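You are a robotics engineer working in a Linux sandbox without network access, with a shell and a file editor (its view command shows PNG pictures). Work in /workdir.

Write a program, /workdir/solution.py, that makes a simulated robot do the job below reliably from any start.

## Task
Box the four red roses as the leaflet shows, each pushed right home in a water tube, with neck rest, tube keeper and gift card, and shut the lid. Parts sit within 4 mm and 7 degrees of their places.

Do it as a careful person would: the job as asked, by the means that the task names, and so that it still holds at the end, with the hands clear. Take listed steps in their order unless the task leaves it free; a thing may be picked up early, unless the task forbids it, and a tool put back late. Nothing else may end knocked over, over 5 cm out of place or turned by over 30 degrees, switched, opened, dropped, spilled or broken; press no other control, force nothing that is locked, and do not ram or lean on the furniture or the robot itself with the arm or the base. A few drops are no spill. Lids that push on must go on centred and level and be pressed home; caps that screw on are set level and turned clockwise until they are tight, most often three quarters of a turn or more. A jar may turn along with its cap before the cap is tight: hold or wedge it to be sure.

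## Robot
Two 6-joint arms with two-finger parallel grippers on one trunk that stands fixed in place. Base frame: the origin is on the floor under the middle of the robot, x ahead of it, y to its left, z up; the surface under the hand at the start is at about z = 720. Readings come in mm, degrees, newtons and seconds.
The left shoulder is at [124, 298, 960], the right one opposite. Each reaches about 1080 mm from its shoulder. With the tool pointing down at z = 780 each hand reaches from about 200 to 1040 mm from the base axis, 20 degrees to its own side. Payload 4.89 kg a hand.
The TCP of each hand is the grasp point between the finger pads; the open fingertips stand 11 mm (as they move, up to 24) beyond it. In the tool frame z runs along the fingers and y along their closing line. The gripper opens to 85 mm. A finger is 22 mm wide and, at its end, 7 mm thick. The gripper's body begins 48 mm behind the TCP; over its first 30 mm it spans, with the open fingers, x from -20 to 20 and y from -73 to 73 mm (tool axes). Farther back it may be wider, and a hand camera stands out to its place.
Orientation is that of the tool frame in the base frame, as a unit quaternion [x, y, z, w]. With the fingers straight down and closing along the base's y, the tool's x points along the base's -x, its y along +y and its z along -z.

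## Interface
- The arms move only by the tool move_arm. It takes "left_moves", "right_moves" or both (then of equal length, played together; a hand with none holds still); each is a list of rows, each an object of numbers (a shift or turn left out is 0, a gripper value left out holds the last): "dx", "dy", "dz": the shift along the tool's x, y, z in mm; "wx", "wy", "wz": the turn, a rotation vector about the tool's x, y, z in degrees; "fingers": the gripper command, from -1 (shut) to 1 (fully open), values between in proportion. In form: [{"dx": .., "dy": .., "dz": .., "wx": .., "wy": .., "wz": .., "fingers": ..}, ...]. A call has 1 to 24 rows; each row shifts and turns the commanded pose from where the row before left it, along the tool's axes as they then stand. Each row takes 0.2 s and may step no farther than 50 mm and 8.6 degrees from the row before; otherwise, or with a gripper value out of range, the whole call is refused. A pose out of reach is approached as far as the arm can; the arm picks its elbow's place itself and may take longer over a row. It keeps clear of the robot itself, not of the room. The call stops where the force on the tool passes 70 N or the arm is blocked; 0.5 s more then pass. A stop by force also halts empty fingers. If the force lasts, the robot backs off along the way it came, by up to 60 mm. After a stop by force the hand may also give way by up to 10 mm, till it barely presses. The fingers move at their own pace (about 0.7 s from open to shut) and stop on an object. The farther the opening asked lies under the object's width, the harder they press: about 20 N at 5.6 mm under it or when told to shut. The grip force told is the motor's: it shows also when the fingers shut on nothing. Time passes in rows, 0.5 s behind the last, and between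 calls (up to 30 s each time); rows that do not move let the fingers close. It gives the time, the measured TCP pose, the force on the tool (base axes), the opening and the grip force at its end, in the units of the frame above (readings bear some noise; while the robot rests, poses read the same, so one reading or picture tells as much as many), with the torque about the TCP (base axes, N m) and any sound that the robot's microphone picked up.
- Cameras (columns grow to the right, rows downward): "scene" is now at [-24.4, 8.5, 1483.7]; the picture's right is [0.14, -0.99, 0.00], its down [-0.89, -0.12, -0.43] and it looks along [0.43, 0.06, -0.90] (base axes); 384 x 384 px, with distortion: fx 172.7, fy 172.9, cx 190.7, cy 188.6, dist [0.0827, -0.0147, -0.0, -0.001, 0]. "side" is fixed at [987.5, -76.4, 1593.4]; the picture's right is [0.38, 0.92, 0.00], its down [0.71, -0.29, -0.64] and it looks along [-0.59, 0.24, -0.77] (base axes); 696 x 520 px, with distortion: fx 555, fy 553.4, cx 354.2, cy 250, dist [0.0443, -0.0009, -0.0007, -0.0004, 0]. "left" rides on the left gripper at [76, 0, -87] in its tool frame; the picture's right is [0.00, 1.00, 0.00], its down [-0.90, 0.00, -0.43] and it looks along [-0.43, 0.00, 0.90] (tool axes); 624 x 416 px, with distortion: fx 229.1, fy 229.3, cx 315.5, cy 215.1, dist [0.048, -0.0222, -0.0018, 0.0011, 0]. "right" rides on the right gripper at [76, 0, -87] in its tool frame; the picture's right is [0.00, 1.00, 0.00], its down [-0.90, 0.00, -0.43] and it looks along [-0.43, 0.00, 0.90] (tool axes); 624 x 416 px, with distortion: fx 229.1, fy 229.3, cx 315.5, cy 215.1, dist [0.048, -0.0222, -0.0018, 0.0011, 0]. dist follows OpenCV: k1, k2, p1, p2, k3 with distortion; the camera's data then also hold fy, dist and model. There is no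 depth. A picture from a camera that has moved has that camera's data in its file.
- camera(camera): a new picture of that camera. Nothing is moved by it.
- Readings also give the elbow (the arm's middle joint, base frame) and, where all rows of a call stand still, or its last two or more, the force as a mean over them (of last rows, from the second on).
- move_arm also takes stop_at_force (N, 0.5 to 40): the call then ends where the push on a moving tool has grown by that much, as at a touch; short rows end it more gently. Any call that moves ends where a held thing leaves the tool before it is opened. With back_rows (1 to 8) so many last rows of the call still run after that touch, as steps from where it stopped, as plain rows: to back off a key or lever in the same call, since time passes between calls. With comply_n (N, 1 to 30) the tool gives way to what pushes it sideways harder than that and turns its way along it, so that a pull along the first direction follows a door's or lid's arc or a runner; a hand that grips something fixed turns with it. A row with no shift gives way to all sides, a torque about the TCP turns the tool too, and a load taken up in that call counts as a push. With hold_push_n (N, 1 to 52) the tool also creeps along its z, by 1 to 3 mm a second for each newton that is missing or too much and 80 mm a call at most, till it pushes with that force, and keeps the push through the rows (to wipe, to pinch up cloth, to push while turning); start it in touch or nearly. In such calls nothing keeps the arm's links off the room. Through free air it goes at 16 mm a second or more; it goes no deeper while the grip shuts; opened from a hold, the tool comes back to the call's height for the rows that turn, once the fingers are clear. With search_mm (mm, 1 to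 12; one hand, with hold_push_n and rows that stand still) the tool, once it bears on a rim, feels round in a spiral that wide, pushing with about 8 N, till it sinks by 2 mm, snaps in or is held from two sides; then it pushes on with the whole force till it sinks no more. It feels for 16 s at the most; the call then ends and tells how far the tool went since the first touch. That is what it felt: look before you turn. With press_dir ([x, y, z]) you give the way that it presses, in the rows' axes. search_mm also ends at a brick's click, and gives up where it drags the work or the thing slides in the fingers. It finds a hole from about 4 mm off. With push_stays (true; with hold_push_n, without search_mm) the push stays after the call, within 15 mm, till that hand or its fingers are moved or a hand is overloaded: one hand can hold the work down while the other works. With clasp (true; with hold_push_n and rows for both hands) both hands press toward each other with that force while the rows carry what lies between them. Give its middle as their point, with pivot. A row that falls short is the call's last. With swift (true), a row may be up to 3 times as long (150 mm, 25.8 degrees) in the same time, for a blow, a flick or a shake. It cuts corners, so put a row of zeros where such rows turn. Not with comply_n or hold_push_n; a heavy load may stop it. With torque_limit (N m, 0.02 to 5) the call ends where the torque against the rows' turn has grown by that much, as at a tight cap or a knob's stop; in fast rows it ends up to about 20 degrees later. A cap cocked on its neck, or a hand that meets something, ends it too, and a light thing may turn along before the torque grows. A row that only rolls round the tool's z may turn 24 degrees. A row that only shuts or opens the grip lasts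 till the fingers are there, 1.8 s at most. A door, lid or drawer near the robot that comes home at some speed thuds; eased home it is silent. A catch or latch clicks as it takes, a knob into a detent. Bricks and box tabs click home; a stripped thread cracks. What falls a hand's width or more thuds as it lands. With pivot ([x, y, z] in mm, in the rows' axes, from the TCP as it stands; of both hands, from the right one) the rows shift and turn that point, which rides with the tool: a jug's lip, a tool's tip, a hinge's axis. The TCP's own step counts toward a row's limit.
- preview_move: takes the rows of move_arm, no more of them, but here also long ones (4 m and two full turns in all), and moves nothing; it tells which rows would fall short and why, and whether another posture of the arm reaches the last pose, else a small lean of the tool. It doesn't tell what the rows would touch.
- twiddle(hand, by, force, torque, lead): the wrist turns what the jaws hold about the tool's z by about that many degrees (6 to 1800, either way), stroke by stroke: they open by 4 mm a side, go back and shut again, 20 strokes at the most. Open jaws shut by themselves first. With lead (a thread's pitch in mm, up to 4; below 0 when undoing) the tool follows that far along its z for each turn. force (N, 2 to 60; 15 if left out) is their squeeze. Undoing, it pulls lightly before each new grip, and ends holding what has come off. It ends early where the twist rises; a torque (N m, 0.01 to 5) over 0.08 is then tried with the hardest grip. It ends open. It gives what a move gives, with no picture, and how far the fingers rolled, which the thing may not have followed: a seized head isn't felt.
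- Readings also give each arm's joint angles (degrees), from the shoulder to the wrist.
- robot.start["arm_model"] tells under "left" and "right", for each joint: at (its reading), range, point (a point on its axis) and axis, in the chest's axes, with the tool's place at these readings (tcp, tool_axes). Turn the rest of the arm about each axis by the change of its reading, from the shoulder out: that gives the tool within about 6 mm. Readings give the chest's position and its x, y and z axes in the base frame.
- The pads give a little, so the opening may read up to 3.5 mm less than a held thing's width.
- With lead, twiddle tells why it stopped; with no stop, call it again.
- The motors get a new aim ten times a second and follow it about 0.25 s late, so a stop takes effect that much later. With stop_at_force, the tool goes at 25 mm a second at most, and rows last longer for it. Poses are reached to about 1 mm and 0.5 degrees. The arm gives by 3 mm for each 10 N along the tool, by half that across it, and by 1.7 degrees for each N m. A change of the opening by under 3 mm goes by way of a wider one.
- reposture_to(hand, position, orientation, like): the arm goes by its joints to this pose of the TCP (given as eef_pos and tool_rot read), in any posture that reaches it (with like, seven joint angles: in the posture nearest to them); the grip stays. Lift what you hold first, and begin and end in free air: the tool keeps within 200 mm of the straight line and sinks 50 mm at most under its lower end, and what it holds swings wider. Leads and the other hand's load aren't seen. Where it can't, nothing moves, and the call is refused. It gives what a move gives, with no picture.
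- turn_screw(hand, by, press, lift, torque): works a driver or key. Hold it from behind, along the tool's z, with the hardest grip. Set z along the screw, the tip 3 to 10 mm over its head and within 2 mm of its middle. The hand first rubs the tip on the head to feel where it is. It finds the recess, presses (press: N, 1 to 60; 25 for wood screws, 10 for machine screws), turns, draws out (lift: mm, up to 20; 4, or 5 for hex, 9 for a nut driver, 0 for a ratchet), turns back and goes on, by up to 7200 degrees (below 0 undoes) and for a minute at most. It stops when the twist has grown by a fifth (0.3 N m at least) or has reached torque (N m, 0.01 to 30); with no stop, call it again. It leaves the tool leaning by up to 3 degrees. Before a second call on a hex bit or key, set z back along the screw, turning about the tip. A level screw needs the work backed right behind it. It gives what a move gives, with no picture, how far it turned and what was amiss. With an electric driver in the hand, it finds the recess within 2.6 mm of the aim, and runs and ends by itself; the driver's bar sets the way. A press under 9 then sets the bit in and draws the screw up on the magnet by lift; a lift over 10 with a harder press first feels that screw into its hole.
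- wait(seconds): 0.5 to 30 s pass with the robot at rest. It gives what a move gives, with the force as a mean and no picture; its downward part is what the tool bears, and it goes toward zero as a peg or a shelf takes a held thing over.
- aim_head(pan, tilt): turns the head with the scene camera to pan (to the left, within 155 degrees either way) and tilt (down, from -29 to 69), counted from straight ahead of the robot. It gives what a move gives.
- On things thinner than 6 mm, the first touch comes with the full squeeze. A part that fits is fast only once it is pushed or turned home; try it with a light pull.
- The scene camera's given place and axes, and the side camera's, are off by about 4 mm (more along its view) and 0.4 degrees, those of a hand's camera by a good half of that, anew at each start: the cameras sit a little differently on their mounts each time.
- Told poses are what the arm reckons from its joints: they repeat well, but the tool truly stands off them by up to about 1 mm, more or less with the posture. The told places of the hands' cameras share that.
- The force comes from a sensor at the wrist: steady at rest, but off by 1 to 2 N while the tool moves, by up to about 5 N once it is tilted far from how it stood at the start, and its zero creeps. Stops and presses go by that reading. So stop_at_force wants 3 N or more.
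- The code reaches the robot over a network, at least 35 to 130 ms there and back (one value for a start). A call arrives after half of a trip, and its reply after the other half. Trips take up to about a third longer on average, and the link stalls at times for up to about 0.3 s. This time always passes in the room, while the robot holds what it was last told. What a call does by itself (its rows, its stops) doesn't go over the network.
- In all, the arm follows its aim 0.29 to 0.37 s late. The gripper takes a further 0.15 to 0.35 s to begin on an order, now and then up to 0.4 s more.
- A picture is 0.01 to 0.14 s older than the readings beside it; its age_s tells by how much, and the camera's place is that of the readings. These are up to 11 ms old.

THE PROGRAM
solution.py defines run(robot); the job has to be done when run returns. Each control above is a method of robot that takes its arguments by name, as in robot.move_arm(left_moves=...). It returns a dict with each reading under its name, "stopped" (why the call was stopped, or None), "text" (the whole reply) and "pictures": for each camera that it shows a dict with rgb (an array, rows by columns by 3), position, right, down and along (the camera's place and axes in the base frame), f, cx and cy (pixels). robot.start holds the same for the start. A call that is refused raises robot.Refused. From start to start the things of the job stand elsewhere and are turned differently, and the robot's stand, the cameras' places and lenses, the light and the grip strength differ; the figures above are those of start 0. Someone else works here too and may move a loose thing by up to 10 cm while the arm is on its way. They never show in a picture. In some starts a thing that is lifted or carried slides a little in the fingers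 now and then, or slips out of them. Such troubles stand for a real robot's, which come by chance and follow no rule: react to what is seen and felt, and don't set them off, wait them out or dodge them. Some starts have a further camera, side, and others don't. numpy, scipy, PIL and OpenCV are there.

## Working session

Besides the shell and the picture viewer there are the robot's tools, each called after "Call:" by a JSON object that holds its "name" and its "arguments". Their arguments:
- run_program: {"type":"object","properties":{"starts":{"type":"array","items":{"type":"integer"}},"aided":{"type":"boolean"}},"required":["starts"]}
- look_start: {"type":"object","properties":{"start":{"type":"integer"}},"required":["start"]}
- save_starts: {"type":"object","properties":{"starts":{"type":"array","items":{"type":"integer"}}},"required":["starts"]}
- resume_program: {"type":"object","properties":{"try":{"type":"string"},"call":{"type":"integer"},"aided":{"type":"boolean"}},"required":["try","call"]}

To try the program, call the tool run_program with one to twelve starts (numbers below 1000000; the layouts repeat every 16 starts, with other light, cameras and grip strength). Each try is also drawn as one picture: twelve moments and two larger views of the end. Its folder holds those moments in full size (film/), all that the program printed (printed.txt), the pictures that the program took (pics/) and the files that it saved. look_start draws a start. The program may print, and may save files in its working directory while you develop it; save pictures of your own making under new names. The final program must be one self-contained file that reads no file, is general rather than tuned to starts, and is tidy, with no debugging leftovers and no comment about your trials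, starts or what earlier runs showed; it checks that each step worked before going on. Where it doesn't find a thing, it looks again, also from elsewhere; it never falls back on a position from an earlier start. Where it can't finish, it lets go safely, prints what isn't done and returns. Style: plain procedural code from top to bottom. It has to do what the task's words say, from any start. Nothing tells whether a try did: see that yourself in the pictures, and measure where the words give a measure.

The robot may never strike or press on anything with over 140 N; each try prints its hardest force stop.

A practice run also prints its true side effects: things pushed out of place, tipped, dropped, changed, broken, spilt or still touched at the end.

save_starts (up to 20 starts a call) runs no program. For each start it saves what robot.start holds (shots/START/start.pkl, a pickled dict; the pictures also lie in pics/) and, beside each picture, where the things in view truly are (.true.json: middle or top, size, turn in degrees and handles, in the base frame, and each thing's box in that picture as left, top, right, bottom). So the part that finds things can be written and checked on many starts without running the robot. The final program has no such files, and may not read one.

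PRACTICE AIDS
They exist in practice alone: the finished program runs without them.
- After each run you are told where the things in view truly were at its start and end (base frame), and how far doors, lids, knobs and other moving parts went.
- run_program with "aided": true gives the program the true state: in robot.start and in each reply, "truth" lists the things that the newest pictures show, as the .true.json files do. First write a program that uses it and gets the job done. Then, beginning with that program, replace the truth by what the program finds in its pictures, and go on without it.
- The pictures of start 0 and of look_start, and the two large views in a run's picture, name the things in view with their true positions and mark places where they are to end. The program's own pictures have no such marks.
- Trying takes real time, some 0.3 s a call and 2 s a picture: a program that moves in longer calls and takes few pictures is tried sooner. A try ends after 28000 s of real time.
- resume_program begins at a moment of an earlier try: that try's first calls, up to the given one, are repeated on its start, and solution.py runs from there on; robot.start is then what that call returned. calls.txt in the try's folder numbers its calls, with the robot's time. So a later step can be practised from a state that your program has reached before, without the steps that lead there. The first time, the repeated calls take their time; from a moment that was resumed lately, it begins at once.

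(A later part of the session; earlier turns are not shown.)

```bash
cd /workdir; ls; wc -l src/*.py; cat runs/027_start37/out.txt | head -150
```

```text
__pycache__
dev
mk.sh
pics
runs
shots
solution.py
src
start0
summ.py
   263 src/a_base.py
  1591 src/all.py
    92 src/b_box.py
   288 src/c_parts.py
   204 src/d_arm.py
   153 src/e_flat.py
   275 src/e_g.py
   233 src/f_rose.py
    86 src/h_run.py
  3185 total
   0.0 ===== finding the box
   9.2 LOOK 1 find_box call 7
   9.2   fit find_box/fit_box q=0.74 d -7.6 -1.7 0.0 a 0.4 @ 398.3 111.6 720.0
  17.1 LOOK 2 find_box call 11
  22.0 LOOK 3 find_box call 14
  27.0 LOOK 4 find_box call 17
  27.0   fit find_box/fit_mount q=0.84 d 0.6 1.9 0.0 a 0.2 @ 400.2 111.0 720.0
  27.0 ===== gift card
  35.6 LOOK 5 take_part/find_part call 22
  35.6   fit take_part/find_part/find_standing q=0.97 d 0.6 -0.0 0.0 a 1.6 @ 240.0 -33.4 753.0
  42.2 LOOK 6 take_part/pinch_standing call 26
  42.2   fit take_part/pinch_standing q=1.00 d -3.0 -0.0 0.0 a 0.4 @ 240.3 -30.4 753.0
  52.8 LOOK 7 pocket_card/hover_over_box call 35
  52.8   fit pocket_card/hover_over_box/box_stays/fit_box q=0.81 d 0.0 0.4 0.0 a 0.0 @ 400.6 111.0 720.0
  58.8   touch pocket_card left -0.1 0.2 -3.4 
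  72.0 LOOK 8 seat/inspect call 47
  72.0   fit seat/inspect/box_stays/fit_box q=0.85 d -0.2 0.1 0.0 a 0.2 @ 400.3 111.3 720.0
  72.0   fit seat q=0.62 d 2.9 -0.6 5.0 a 8.7 @ 320.5 150.1 756.2
  72.0   fit seat q=0.96 d 2.8 -1.0 -3.2 a 14.2 @ 320.1 150.1 760.0
  72.0   fit seat q=0.56 d 4.5 1.8 -7.8 a 4.7 @ 322.9 148.5 767.4
  79.9   touch seat left -0.3 -0.4 -14.1 
  88.4 LOOK 9 seat/inspect call 56
  88.4   fit seat/inspect/box_stays/fit_box q=0.88 d 0.3 0.3 0.0 a 0.2 @ 400.5 110.7 720.0
  88.4   fit seat q=0.62 d 2.7 0.3 6.0 a 8.4 @ 321.4 150.3 757.2
  88.4   fit seat q=0.98 d 3.1 -0.9 -3.3 a 14.1 @ 320.2 149.9 759.9
  88.4   fit seat q=0.58 d 4.8 1.7 -8.0 a 5.0 @ 322.8 148.2 767.2
  96.3   touch seat left 0.1 -0.6 -14.4 
 104.9 LOOK 10 seat/inspect call 65
 104.9   fit seat/inspect/box_stays/fit_box q=0.76 d -0.1 0.0 0.0 a 0.1 @ 400.2 111.1 720.0
 104.9   fit seat q=1.00 d 3.5 -1.5 7.9 a 13.8 @ 319.6 149.4 759.1
 104.9   fit seat q=0.98 d 3.3 -1.0 -3.4 a 14.1 @ 320.1 149.7 759.8
 104.9   fit seat q=0.56 d 4.9 1.8 -8.0 a 3.5 @ 322.9 148.1 767.2
 112.8   touch seat left -0.5 -0.4 -14.2 
 114.4 >>> gift card: it does not sit in its place.
 123.4 LOOK 11 seat/inspect call 76
 123.4   fit seat/inspect/box_stays/fit_box q=0.88 d -0.5 0.2 0.0 a 0.2 @ 400.4 111.5 720.0
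 123.4   fit seat q=0.92 d 3.1 -1.5 7.9 a 13.8 @ 319.6 149.8 759.1
 123.4   fit seat q=0.96 d 2.9 -0.9 -3.3 a 14.2 @ 320.2 150.1 759.9
 123.4   fit seat q=0.54 d 4.3 2.1 -7.2 a 4.4 @ 323.2 148.7 768.0
 131.5   touch seat left -0.3 -0.4 -14.2 
 140.2 LOOK 12 seat/inspect call 85
 140.2   fit seat/inspect/box_stays/fit_box q=0.89 d -0.3 0.1 0.0 a 0.2 @ 400.3 111.3 720.0
 140.2   fit seat q=0.94 d 3.1 -1.4 8.2 a 13.9 @ 319.7 149.9 759.4
 140.2   fit seat q=0.96 d 2.8 -0.9 -3.1 a 14.3 @ 320.2 150.1 760.1
 140.2   fit seat q=0.56 d 4.2 2.0 -7.2 a 4.5 @ 323.1 148.8 768.0
 148.2   touch seat left -0.2 -0.2 -13.9 
 157.0 LOOK 13 seat/inspect call 94
 157.0   fit seat/inspect/box_stays/fit_box q=0.89 d -0.2 0.0 0.0 a 0.1 @ 400.2 111.3 720.0
 157.0   fit seat q=0.60 d 2.9 0.0 6.0 a 8.4 @ 321.1 150.1 757.2
 157.0   fit seat q=0.96 d 3.0 -0.9 -3.0 a 14.3 @ 320.2 150.0 760.2
 157.0   fit seat q=0.50 d 4.4 2.4 -6.9 a 3.6 @ 323.5 148.6 768.3
 165.1   touch seat left -1.1 -0.7 -14.2 
 172.9 LOOK 14 take_fallen/find_tube call 103
 172.9   fit take_fallen/find_tube/find_tubes q=0.91 d 0.0 0.6 -2.5 a 0.0 @ 466.2 356.6 738.5
 172.9   fit take_fallen/find_tube/find_tubes q=1.00 d 0.0 0.8 -2.0 a 0.0 @ 420.0 355.0 738.5
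 172.9   fit take_fallen/find_tube/find_tubes q=1.00 d 0.0 0.5 -0.8 a 0.0 @ 373.7 353.5 738.5
 172.9   fit take_fallen/find_tube/find_tubes q=1.00 d -0.0 0.1 0.3 a 0.0 @ 327.3 351.7 738.5
 177.9 LOOK 15 take_fallen/find_anywhere call 107
 177.9   fit take_fallen/find_anywhere/find_standing q=0.88 d 3.9 3.9 0.0 a 0.0 @ 234.2 223.4 745.0
 177.9   fit take_fallen/find_anywhere/find_standing q=0.94 d 6.2 3.5 0.0 a 0.0 @ 270.3 224.8 753.0
 182.7 LOOK 16 take_fallen/find_anywhere/survey call 111
 185.8 LOOK 17 take_fallen/find_anywhere/survey call 114
 189.1 LOOK 18 take_fallen/find_anywhere/survey call 117
 192.1 LOOK 19 take_fallen/find_anywhere/survey call 120
 192.1   FALLEN 4 q=0.00
 195.8 LOOK 20 take_fallen/find_anywhere call 123
 199.2 LOOK 21 take_fallen/find_anywhere call 126
 202.8 LOOK 22 take_fallen/find_anywhere call 129
 206.5 LOOK 23 take_fallen/find_anywhere call 132
 209.7 LOOK 24 take_fallen/find_anywhere call 135
 214.0 LOOK 25 take_fallen/find_anywhere/survey call 139
 217.2 LOOK 26 take_fallen/find_anywhere/survey call 142
 217.2   FALLEN 2 q=0.00
 221.6 LOOK 27 take_fallen/find_anywhere call 145
 225.5 LOOK 28 take_fallen/find_anywhere call 148
 230.1 LOOK 29 take_fallen/find_anywhere/survey call 152
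 233.5 LOOK 30 take_fallen/find_anywhere/survey call 155
 236.6 LOOK 31 take_fallen/find_anywhere/survey call 158
 236.6   FALLEN 3 q=0.00
 240.6 LOOK 32 take_fallen/find_anywhere call 161
 240.6 >>> gift card: it is not in sight.
 250.0 LOOK 33 seat/inspect call 168
 250.0   fit seat/inspect/box_stays/fit_box q=0.84 d -0.1 -0.1 0.0 a 0.2 @ 400.1 111.2 720.0
 250.0   fit seat q=0.65 d 2.9 -0.1 5.8 a 8.6 @ 321.0 150.1 757.0
 250.0   fit seat q=0.96 d 2.8 -1.2 -3.2 a 14.1 @ 319.9 150.1 760.0
 250.0   fit seat q=0.58 d 4.6 1.7 -8.1 a 3.8 @ 322.8 148.4 767.1
 258.1   touch seat left -0.1 -0.4 -14.5 
 266.9 LOOK 34 seat/inspect call 177
 266.9   fit seat/inspect/box_stays/fit_box q=0.81 d 0.2 0.2 0.0 a 0.2 @ 400.4 110.8 720.0
 266.9   fit seat q=0.98 d 3.1 -1.4 7.9 a 13.8 @ 319.7 149.9 759.1
 266.9   fit seat q=0.98 d 2.8 -0.8 -3.3 a 14.2 @ 320.3 150.2 759.9
 266.9   fit seat q=0.60 d 4.4 1.7 -7.8 a 5.2 @ 322.8 148.6 767.4
 274.8   touch seat left -0.7 -0.5 -14.1 
 283.5 LOOK 35 seat/inspect call 186
 283.5   fit seat/inspect/box_stays/fit_box q=0.85 d -0.4 0.6 0.0 a 0.1 @ 400.8 111.4 720.0
 283.5   fit seat q=0.58 d 2.8 0.1 5.3 a 8.5 @ 321.2 150.2 756.5
 283.5   fit seat q=0.96 d 3.0 -0.6 -3.5 a 14.2 @ 320.5 150.0 759.7
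 283.5   fit seat q=0.54 d 4.2 2.5 -7.5 a 3.5 @ 323.7 148.8 767.7
 291.3   touch seat left -0.8 -0.5 -14.4 
 298.7 LOOK 36 take_fallen/find_anywhere call 195
 303.1 LOOK 37 take_fallen/find_anywhere/survey call 199
 306.4 LOOK 38 take_fallen/find_anywhere/survey call 202
 309.5 LOOK 39 take_fallen/find_anywhere/survey call 205
 312.6 LOOK 40 take_fallen/find_anywhere/survey call 208
 312.6   FALLEN 4 q=0.36 box -37.1 -234.0 22.3 tilt 4 yaw -90 | err -155.2 -5.1 -17.7 tilt 15
 326.2 LOOK 41 take_fallen/find_anywhere call 211
 329.7 LOOK 42 take_fallen/find_anywhere call 214
 333.4 LOOK 43 take_fallen/find_anywhere call 217
 337.7 LOOK 44 take_fallen/find_anywhere/survey call 221
 340.9 LOOK 45 take_fallen/find_anywhere/survey call 224
 343.9 LOOK 46 take_fallen/find_anywhere/survey call 227
 346.9 LOOK 47 take_fallen/find_anywhere/survey call 230
 346.9   FALLEN 4 q=0.43 box -20.8 -233.3 -8.6 tilt 177 yaw -91 | err -154.3 -21.4 -48.6 tilt 15
 361.1 LOOK 48 take_fallen/find_anywhere call 233
 364.3 LOOK 49 take_fallen/find_anywhere call 236
 369.8 LOOK 50 take_fallen/find_anywhere/survey call 240
 373.0 LOOK 51 take_fallen/find_anywhere/survey call 243
 376.2 LOOK 52 take_fallen/find_anywhere/survey call 246
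 379.2 LOOK 53 take_fallen/find_anywhere/survey call 249
 379.2   FALLEN 4 q=0.00
 380.4   FALLEN 0 q=0.00
 383.8 LOOK 54 take_fallen/find_anywhere call 253
 387.6 LOOK 55 take_fallen/find_anywhere call 256
 392.3 LOOK 56 take_fallen/find_anywhere/survey call 260
 395.7 LOOK 57 take_fallen/find_anywhere/survey call 263
 398.7 LOOK 58 take_fallen/find_anywhere/survey call 266
 398.7   FALLEN 3 q=0.00
 402.6 LOOK 59 take_fallen/find_anywhere call 269
 402.6 >>> gift card: it is not in sight.
 412.1 LOOK 60 seat/inspect call 276
 412.1   fit seat/inspect/box_stays/fit_box q=0.79 d 0.4 0.2 0.0 a 0.1 @ 400.4 110.6 720.0
 412.1   fit seat q=0.67 d 3.0 0.3 5.9 a 8.9 @ 321.4 150.0 757.1
 412.1   fit seat q=0.98 d 3.0 -0.8 -3.3 a 14.1 @ 320.3 149.9 759.9
 412.1   fit seat q=0.60 d 4.8 1.7 -7.9 a 5.0 @ 322.8 148.2 767.3
 419.9   touch seat left -1.3 -0.8 -14.2 
 428.5 LOOK 61 seat/inspect call 285
 428.5   fit seat/inspect/box_stays/fit_box q=0.85 d 0.0 -0.1 0.0 a 0.2 @ 400.1 111.0 720.0
 428.5   fit seat q=0.62 d 2.8 -0.1 5.8 a 8.7 @ 321.0 150.2 757.0
 428.5   fit seat q=0.98 d 2.8 -1.0 -3.2 a 14.3 @ 320.1 150.1 760.0
 428.5   fit seat q=0.60 d 4.4 1.7 -7.4 a 5.2 @ 322.8 148.6 767.8
 436.4   touch seat left -0.2 -0.2 -14.0 
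 445.2 LOOK 62 seat/inspect call 294
 445.2   fit seat/inspect/box_stays/fit_box q=0.82 d -0.2 0.1 0.0 a 0.3 @ 400.3 111.2 720.0
 445.2   fit seat q=0.65 d 2.9 -0.0 5.6 a 8.4 @ 321.1 150.1 756.8
 445.2   fit seat q=0.96 d 2.9 -0.8 -3.4 a 14.2 @ 320.3 150.1 759.8
 445.2   fit seat q=0.56 d 4.6 2.0 -7.8 a 4.0 @ 323.1 148.4 767.4
 453.3   touch seat left -0.5 -0.3 -14.2 
 460.7 LOOK 63 take_fallen/find_anywhere call 303
 465.1 LOOK 64 take_fallen/find_anywhere/survey call 307
 468.3 LOOK 65 take_fallen/find_anywhere/survey call 310
```

```bash
cd /workdir; cat src/e_flat.py
```

```text
# ---------------------------------------------------------------- card, neck rest and keeper

FRONT_VIEWS = ((0, -20, 340, 30), (0, -70, 340, 30), (-130, -20, 360, 30), (130, -20, 360, 30),
               (0, -260, 380, 5), (-150, -150, 400, 20), (150, -150, 400, 20))


def find_part(part):
    pose, agreement = None, 0.0
    for count, view in enumerate(look_around(FRONT_VIEWS)):
        pose, agreement = better((pose, agreement), find_standing(view, part))
        if agreement > max(0.75 - 0.1 * count, 0.55):
            return pose
    raise Setback('it is not in sight')


def pinch_pose(part, pose, along=0.0, depth=None):
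    """The tool's pose for taking a part by its top edge."""
    return to_world(pose, (along, 0, part['height'] / 2 + FINGERTIP - (depth or part['depth']))), pose[1] @ rx(180)


def pinch_standing(part, pose):
    """Looks at a part in its holder once more from close above, and shuts the fingers on it."""
    set_gap(part['gap'])
    travel(shifted(pinch_pose(part, upright(pose)), (8, 0, 52)))
    seen, agreement = fit_shape([look()], part, pose, [4, 4, 0, 0, 0, 4], (8, 5, 3, 2), keep=above_holder(part))
    along, across, _ = to_local(upright(pose), seen[0])
    if agreement < 0.3 or abs(along) > 5 or abs(across) > 8:
        raise Setback('it has moved')
    # Lengthwise the earlier view of its face is the better one. A leaning card comes upright over its foot.
    back = (part['height'] / 2 * np.sin(np.radians(part['lean'])) - 2) * (part['lean'] > 0)
    pose = upright((to_world(upright(pose), (0, across + back, 0)), seen[1]))
    tool = pinch_pose(part, pose)
    move(shifted(tool, 25 * UP))
    settle(shifted(tool, 25 * UP))
    if not move(tool, step=10, touch=6):
        raise Setback('the fingers met something')
    settle(tool)
    grip(part['thickness'], pose)


def draw_forward(part, pose, by):
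    """Slides a part's holder away from the robot's stand, to make room for the hand."""
    if part is CARD:
        facing = upright(pose)[1] @ rz(90)
        tool = np.r_[pose[0][:2], TABLE + 23] + 22.5 * facing[:, 0], facing @ ry(10) @ DOWN
        set_gap(74)
        travel(shifted(tool, -50 * tool[1][:, 2]))
        if not move(tool, step=10, touch=5):
            raise Setback('the fingers met something')
        grip(60, tool)
    else:
        pinch_standing(KEEPER, find_part(KEEPER))
    move(shifted(hand_pose(), (by, 0, 0)), step=4, touch=10)
    set_gap(74 if part is CARD else KEEPER['gap'])
    back_away(60)


def take_part(part):
    pose = find_part(part)
    if pose[0][0] < part['nearest'] - 4 and part is not KEEPER:
        draw_forward(part, pose, part['nearest'] - pose[0][0])
        pose = find_part(part)
    state['homes'][part['name']] = upright(pose)
    pinch_standing(part, pose)
    state['homes'][part['name']] = held_pose()
    carry(shifted(hand_pose(), 25 * UP), step=8)
    carry(raised(shifted(hand_pose(), (10, 0, 0)), TABLE + 160))


def over_place(part, u=0.0, v=0.0, z=0.0, yaw=0.0):
    """The tool's pose that holds a part so far off its place in the box."""
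    return holding_at(compose(state['box'], moved(part['place'], np.array([u, v, z, 0, 0, yaw]))))


def pocket_card():
    """Lowers the card's foot into its pocket, as far as the fingers can go over the wall."""
    carry(raised(over_place(CARD, v=3), TABLE + 160))
    hover_over_box(lambda: over_place(CARD, v=3, z=68))
    move(over_place(CARD, v=3, z=45), step=5, touch=4)
    for u, v in ((0, 0), (-1.5, -0.5), (1.5, -0.5), (0, -1.5), (-3, -1), (3, -1)):
        move(over_place(CARD, u, v, 38))
        settle(over_place(CARD, u, v, 38))
        move(over_place(CARD, u, v, 16), step=4, touch=4)
        if hand_pose()[0][2] < over_place(CARD, z=23)[0][2]:
            return
    raise Setback('it does not go into its pocket')


def slot_plate(part):
    """Lowers a plate askew between the walls, squares it up there and pushes it down its slot."""
    carry(raised(over_place(part, v=-20, yaw=45), TABLE + 160))
    for u in (0, -2, 2, 0):
        hover_over_box(lambda: over_place(part, z=74))
        move(over_place(part, u, z=72, yaw=14))
        settle(over_place(part, u, z=72, yaw=14))
        move(over_place(part, u, z=56, yaw=14), step=4, touch=4)
        move(over_place(part, u, z=56), step=4, touch=6)
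        settle(over_place(part, u, z=56))
        for _ in range(2):
            move(over_place(part, u, z=-5), step=5, touch=8)
            height = hand_pose()[0][2] - over_place(part)[0][2]
            if height < 3 or height > 38:
                break
        if height < 14:
            return
    raise Setback('it does not go down its slot')


def inspect(u):
    move(raised(hand_pose(), TABLE + 130))
    set_gap(20)
    view = look_from(viewpoint((u - 40, 15, 210), -90))
    box_stays(view)
    return view


def seat(part):
    """Whether a part sits in its place in the box. One that stands there too high is pressed down."""
    place = compose(state['box'], part['place'])
    top = part['height'] / 2
    for _ in range(3):
        view = inspect(part['place'][0][0])
        pose, agreement = better(*(
            fit_shape([view], part, shifted(place, rise * UP), [2, 2, 6, 0, 4, 1], (10, 6, 3), place[1],
                      lambda points: points[:, 2] > top - part['shown']) for rise in (0, 12, 24)))
        *aside, rise = to_local(place, pose[0])
        if agreement < 0.55 or np.abs(aside).max() > 4:
            return False
        if rise < 2.5 and angle_between(pose[1], place[1]) < 4:
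            return True
        tool = to_world(place, (0, 4 * (part is CARD), top + FINGERTIP)), state['box'][1] @ rz(90) @ DOWN
        set_gap(2)
        move(shifted(tool, 50 * UP))
        move(shifted(tool, -3 * UP), step=5, touch=12)
        back_away(60)
    return False


def box_part(part):
    if state['again'] and seat(part):
        return
    if not (state['again'] and take_fallen(part)):
        take_part(part)
    if part is CARD:
        pocket_card()
    else:
        slot_plate(part)
    set_gap(part['thickness'] + 10)
    back_away(70)
    if not seat(part):
        raise Setback('it does not sit in its place')
```

```bash
cd /workdir; cat src/a_base.py src/b_box.py
```

```text
"""Boxes four red roses: card, neck rest, roses in water tubes, tube keeper, lid.

Lengths are in mm and angles in degrees. A pose is a pair (position, rotation matrix).
The box's frame has its origin on the table under its middle; u runs towards the
roses' heads, v towards the hinge, z up. The right hand does the work and sees
with its own camera.
"""
from itertools import islice, product

import cv2
import numpy as np
from scipy.ndimage import map_coordinates
from scipy.optimize import least_squares
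from scipy.spatial import ConvexHull, KDTree
from scipy.spatial.transform import Rotation

TABLE = 720.0
UP = np.array([0.0, 0.0, 1.0])
DOWN = np.diag([-1.0, 1.0, -1.0])
CAMERA = np.array([76.0, 0.0, -87.0])
FINGERTIP = 24.0
LEFT_ASIDE = ((np.array([500.0, 330, 1350]), DOWN), (np.array([350.0, 245, 1440]), DOWN))
RIGHT_ASIDE = (np.array([430.0, -400, 1120]), DOWN)

BOX_OUTER = (183.0, 84.0)
BOX_INNER = (180.0, 80.9)
BOX_FLOOR, BOX_RIM = 4.2, 64.0
LANES = (51.0, 17.0, -17.0, -51.0)
LONG, SHORT = 334.0, 264.0
ROSE_LENGTHS = (SHORT, LONG, SHORT, LONG)
HEAD_INSET, HEAD_RADIUS, STEM_RADIUS = 26.0, 23.0, 2.95
TUBE_MOUTH, TUBE_END = 64.5, -12.5
RACKED_MOUTH, LOOSE_MOUTH = TABLE + 85, TABLE + 77
GRIP_AT = 86.0
GOES = 8

state = {}


# ---------------------------------------------------------------- geometry

def turn(vector):
    return Rotation.from_rotvec(vector, degrees=True).as_matrix()


def rx(angle):
    return turn([angle, 0, 0])


def ry(angle):
    return turn([0, angle, 0])


def rz(angle):
    return turn([0, 0, angle])


def unit(vector):
    return vector / np.linalg.norm(vector, axis=-1, keepdims=True)


def distance(first, second):
    return np.linalg.norm(np.subtract(first, second), axis=-1)


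def heading(vector):
    return np.degrees(np.arctan2(vector[1], vector[0]))


def angle_between(first, second):
    return np.degrees(Rotation.from_matrix(first.T @ second).magnitude())


def on_table(x, y, yaw):
    return np.array([x, y, TABLE]), rz(yaw)


def to_world(pose, points):
    return np.asarray(points, float) @ pose[1].T + pose[0]


def to_local(pose, points):
    return (np.asarray(points, float) - pose[0]) @ pose[1]


def compose(frame, pose):
    return to_world(frame, pose[0]), frame[1] @ pose[1]


def shifted(pose, shift):
    return pose[0] + shift, pose[1]


def upright(pose):
    return pose[0], rz(heading(pose[1][:, 0]))


def inverse(pose):
    return -pose[0] @ pose[1], pose[1].T


def moved(pose, change, axes=np.eye(3)):
    """The pose shifted, and turned about its origin, by a six-vector along the given axes."""
    return pose[0] + axes @ change[:3], turn(axes @ change[3:]) @ pose[1]


# ---------------------------------------------------------------- pictures

def tool_pose(reply, hand):
    return (np.array(reply[hand + '_eef_pos'], float),
            Rotation.from_quat(reply[hand + '_tool_rot']).as_matrix())


def make_view(picture, reply, hand):
    """A hand camera's picture in linear light, with the hand's pose and opening."""
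    tool = tool_pose(reply, hand)
    if hand not in state['mount']:
        axes = Rotation.from_matrix(np.c_[picture['right'], picture['down'], picture['along']]).as_matrix()
        state['mount'][hand] = compose(inverse(tool), (picture['position'], axes))
    light = cv2.GaussianBlur((picture['rgb'].astype(np.float32) / 255) ** 2.2, (0, 0), 0.6)
    state['white'].setdefault(hand, np.full(3, np.percentile(light, 98)))
    return {'hand': hand, 'tool': tool, 'gap': reply[hand + '_finger_gap'], 'light': light,
            'focal': np.array([picture['f'], picture.get('fy', picture['f'])]),
            'centre': np.array([picture['cx'], picture['cy']]),
            'dist': np.array(picture.get('dist', np.zeros(5)), float)}


def camera_of(view):
    return compose(view['tool'], state['mount'][view['hand']])


def project(view, points):
    """Pixels of points; those behind the camera or far aside land outside the picture."""
    q = to_local(camera_of(view), points)
    depth = np.maximum(q[..., 2], np.hypot(q[..., 0], q[..., 1]) / 1.85 + 1e-6)
    x, y = q[..., 0] / depth, q[..., 1] / depth
    k1, k2, p1, p2, k3 = view['dist']
    r = x * x + y * y
    scale = np.where(depth > q[..., 2], 9, 1 + r * (k1 + r * (k2 + r * k3)))
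    return np.stack([x * scale + 2 * p1 * x * y + p2 * (r + 2 * x * x),
                     y * scale + 2 * p2 * x * y + p1 * (r + 2 * y * y)], -1) * view['focal'] + view['centre']


def at_height(view, pixels, z):
    """Where the rays through pixels come down to the height z."""
    (fx, fy), (cx, cy) = view['focal'], view['centre']
    flat = cv2.undistortPoints(np.asarray(pixels, float).reshape(-1, 1, 2),
                               np.array([[fx, 0, cx], [0, fy, cy], [0, 0, 1]]), view['dist'])[:, 0]
    eye, axes = camera_of(view)
    way = np.c_[flat, np.ones(len(flat))] @ axes.T
    return eye + way * ((z - eye[2]) / np.minimum(way[:, 2], -1e-3))[:, None]


def sample(image, pixels, order=1):
    return map_coordinates(image, [pixels[..., 1], pixels[..., 0]], order=order, mode='nearest')


def fingertip(gap):
    """How far the fingertips stand beyond the TCP at an opening."""
    return FINGERTIP - 12.5 * (gap / 85) ** 2


def in_sight(view, points):
    """Whether points lie in the picture and not behind the hand's own fingers."""
    pixels = project(view, points)
    seen = ((pixels > 4) & (pixels < np.subtract(view['light'].shape[1::-1], 5))).all(-1)
    eye = state['mount'][view['hand']][0]
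    way = to_local(view['tool'], points) - eye
    half = view['gap'] / 2
    tip = fingertip(view['gap']) + 1
    for x in (11, 0, -11):
        share = (x - eye[0]) / np.minimum(way[..., 0], -1e-3)
        y, z = np.abs(eye[1] + share * way[..., 1]), eye[2] + share * way[..., 2]
        finger = (z < tip) & (y > half - 2) & (y < half + 17 + 1.6 * np.maximum(0, tip - 24 - z))
        seen &= ~((share < 1) & (finger | (z < -48)))
    return seen


def cue(view, name):
    """A picture that is high where the named colour or quality shows."""
    light = view['light'] / state['white'][view['hand']]
    if name == 'bright':
        return light.mean(2)
    if name == 'warm':
        return 4 * (light[..., 0] - light[..., 2])
    if name not in view:
        red, green, blue = np.log(light + 0.006).transpose(2, 0, 1)
        rg, gb = red - green, green - blue
        view[name] = np.clip({
            'red': lambda: (rg - 0.5) / 1.2,
            'yellow': lambda: np.minimum((gb - rg) / 0.75, (rg + 0.1) / 0.25),
            'stem': lambda: np.minimum((gb - 0.26) / 0.7, (0.25 - rg) / 0.5),
            'tube': lambda: (0.05 - rg - 0.4 * gb) / 0.5,
            'white': lambda: np.minimum(1.15 - (np.abs(rg) + np.abs(gb)) / 0.4, (np.exp(green) - 0.08) / 0.25),
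            'ink': lambda: cv2.dilate(np.minimum((rg - gb - 0.05) / 0.2, cv2.morphologyEx(
                cue(view, 'white'), cv2.MORPH_CLOSE, np.ones((9, 9)))), np.ones((3, 5))),
        }[name](), 0, 1)
    return view[name]


def steepest(profiles, steps):
    """Where each profile rises most over 2 px, by how much, and whether that is short of its ends."""
    rise = profiles[:, 8:] - profiles[:, :-8]
    best = np.clip(rise.argmax(1), 1, rise.shape[1] - 2)
    before, peak, after = (rise[np.arange(len(rise)), best + k] for k in (-1, 0, 1))
    between = np.clip(0.125 * (before - after) / np.minimum(before - 2 * peak + after, -1e-9), -0.25, 0.25)
    return steps[best + 4] + between, peak, best == rise.argmax(1)


def find_edges(view, name, points, along, outward, reach):
    """Looks across model edges for the named cue's edge: a rise of light, or the end of a colour.

    Returns which points found one, the pixels found and the edges' normals in the picture."""
    pixels = project(view, points)
    normal = unit((project(view, points + along) - pixels)[:, ::-1] * [-1, 1] + 1e-9)
    normal *= np.sign(((project(view, points + outward) - pixels) * normal).sum(1))[:, None]
    steps = np.arange(-reach - 1, reach + 1.01, 0.25)
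    profiles = sample(cue(view, name), pixels[:, None] + normal[:, None] * steps[:, None], order=3)
    if name in ('bright', 'warm'):
        offset, rise, inner = steepest(profiles, steps)
        return inner & (rise > 0.04), pixels + normal * offset[:, None], normal
    offset, rise, inner = steepest(-profiles, steps)
    pixels = pixels + normal * offset[:, None]
    # A colour spreads towards the darker side, so the edge itself is then taken from the light.
    steps = np.arange(-3.25, 3.26, 0.25)
    across = pixels[:, None] + normal[:, None] * steps[:, None]
    light = np.stack([sample(view['light'][..., k], across, order=3) for k in range(3)], -1)
    offset, _, sharp = steepest((light * (light[:, -3:-2] - light[:, 2:3])).sum(-1), steps)
    return inner & (rise > 0.2), pixels + normal * (offset * sharp)[:, None], normal


def fit_edges(edges_of, pose_of, slack, reaches):
    """Finds the change, within about its slack, that lays model edges on those in the pictures.

    edges_of(pose) lists (view, cue name, held, points, along, outward): edges in the frame of
    the pose or, if held, of the tool. Returns the pose and the share of the edges in sight that agree."""
    slack = np.array(slack, float)
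    free = slack > 0
    change = np.zeros(len(slack))
    for reach in reaches:
        pose, matches, expected = pose_of(change), [], 0
        for view, name, held, points, along, outward in edges_of(pose):
            frame = view['tool'] if held else pose
            world = to_world(frame, points)
            seen = np.full(len(points), True) if held else in_sight(view, world)
            found, pixels, normal = find_edges(view, name, world, along @ frame[1].T, outward @ frame[1].T, reach)
            found &= seen
            expected += seen.sum()
            matches.append((view, held, points[found], pixels[found], normal[found]))

        def misses(values):
            change[free] = values
            trial = pose_of(change)
            across = [((project(view, to_world(view['tool'] if held else trial, points)) - pixels) * normal).sum(1)
                      for view, held, points, pixels, normal in matches]
            return np.concatenate(across)

        def costs(values):
            miss, scale = misses(values), reach / 5
            return np.r_[np.sign(miss) * scale * np.sqrt(np.log1p((miss / scale) ** 2)), values / slack[free]]

        rest = misses(least_squares(costs, change[free], x_scale=slack[free], xtol=1e-3, ftol=1e-4).x)
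    return pose_of(change), (np.abs(rest) < 2).sum() / max(expected, 20)


# ---------------------------------------------------------------- seeing the box

def in_box(points):
    return (np.abs(to_local(state['box'], points)[..., :2]) < BOX_OUTER).all(-1)


def through_opening(eye, points):
    """Whether points inside the box are in sight over its rim (all in the box's frame)."""
    share = (BOX_RIM - points[..., 2]) / (eye[..., 2] - points[..., 2])
    crossing = points + (eye - points) * share[..., None]
    return (np.abs(crossing[..., :2]) < np.subtract(BOX_INNER, 1)).all(-1)


def joined(edges):
    return [np.concatenate([np.broadcast_to(edge[k], np.shape(edge[0])) for edge in edges]) for k in range(3)]


def box_edges(view, box):
    """The dark walls' edges against the light floor, and the rim's against the warm table."""
    eye = to_local(box, camera_of(view)[0])
    floors, rims = [], []
    for axis, side in ((0, 1), (0, -1), (1, 1), (1, -1)):
        out, along = side * np.eye(3)[axis], np.eye(3)[1 - axis]
        run = np.arange(-BOX_INNER[1 - axis] + 4, BOX_INNER[1 - axis] - 3, 4.0)[:, None] * along
        floor = run + out * BOX_INNER[axis] + UP * BOX_FLOOR
        bare = (floor[:, 0] > 24) | ((np.abs(floor[:, 0] + 42) < 44) & (floor[:, 1] > 0))
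        floors.append((floor[bare & through_opening(eye, floor)], along, -out))
        rim = run + out * BOX_OUTER[axis] + UP * BOX_RIM
        rims.append((rim[np.full(len(rim), eye @ out < BOX_OUTER[axis] - 1 and out[1] < 1)], along, out))
    return [(view, 'bright', False, *joined(floors)), (view, 'warm', False, *joined(rims))]


def pad_edges(view):
    """The outline of the finger pads, at an opening of about 20 mm."""
    edges = []
    for side in (1, -1):
        corner = np.array([-9.8, side * (view['gap'] / 2 - 0.1), 21.9])
        edges += [(corner + np.linspace((2, 0, 0), (18, 0, 0), 7), (1, 0, 0), (0, -side, 1)),
                  (corner + np.linspace((0, 0, -3), (0, 0, -18), 7), (0, 0, 1), (-1, -side, 0)),
                  (corner + np.linspace((19.6, side * 1.5, 0), (19.6, side * 5, 0), 12), (0, 1, 0), (0, 0, 1))]
    return [(view, 'bright', True, *joined(edges))]


def fit_box(views, box, slack=10.0, reaches=(7, 4, 2.5)):
    return fit_edges(lambda pose: [edges for view in views for edges in box_edges(view, pose)],
                     lambda change: moved(box, change), [slack, slack, 0, 0, 0, slack / 2], reaches)


def fit_mount(views, box):
    """Finds how the camera sits on its hand, along with the box, from views with the hand turned apart."""
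    hand = views[0]['hand']
    mount = state['mount'][hand]

    def pose_of(change):
        state['mount'][hand] = moved(mount, change[6:])
        return moved(box, change[:6])

    return fit_edges(lambda pose: [edges for view in views for edges in box_edges(view, pose) + pad_edges(view)],
                     pose_of, [20, 20, 0, 0, 0, 10, 8, 8, 8, 1, 1, 1], (14, 9, 5, 3, 2))


def search_box(view, xs, ys, yaws):
    """The pose among those given where a light floor within dark walls best explains the picture."""
    level = np.log(np.clip(cv2.GaussianBlur(cue(view, 'bright'), (0, 0), 1.5), 0.03, 0.5))
    us, vs = np.arange(-160, 170, 25.0), np.arange(-60, 61, 30.0)
    walls = [(u, side * BOX_INNER[1], z) for u in us for side in (1, -1) for z in (15, 55)]
    walls += [(side * BOX_INNER[0], v, z) for v in vs for side in (1, -1) for z in (15, 35, 55)]
    floor = [(u, v, BOX_FLOOR) for u in np.r_[us, 170] for v in (-72, -34, 0, 34, 72)]
    points = np.array(walls + floor)
    dark = np.arange(len(points)) < len(walls)
    shifts = np.array([(x, y, 0) for x in xs for y in ys], float)
    best = (-np.inf, None)
    for yaw in yaws:
        box = on_table(0, 0, yaw)
        world = to_world(box, points) + shifts[:, None]
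        eyes = to_local(box, camera_of(view)[0] - shifts)[:, None]
        seen = in_sight(view, world) & (dark | through_opening(eyes, points))
        value = sample(level, project(view, world), order=0)
        light, shade = (((value * kind).sum(1) + 15 * doubt) / (kind.sum(1) + 15)
                        for kind, doubt in ((seen & ~dark, -3.5), (seen & dark, -0.7)))
        score = light - shade
        if score.max() > best[0]:
            best = (score.max(), on_table(*shifts[score.argmax(), :2], yaw))
    return best[1]


def balance_white(view, box):
    """Takes the box's light floor as white."""
    pixels = project(view, to_world(box, [(u, v, BOX_FLOOR) for u in range(30, 150, 10) for v in range(-40, 50, 10)]))
    state['white'][view['hand']] = np.median([sample(view['light'][..., k], pixels) for k in range(3)], 1)
```

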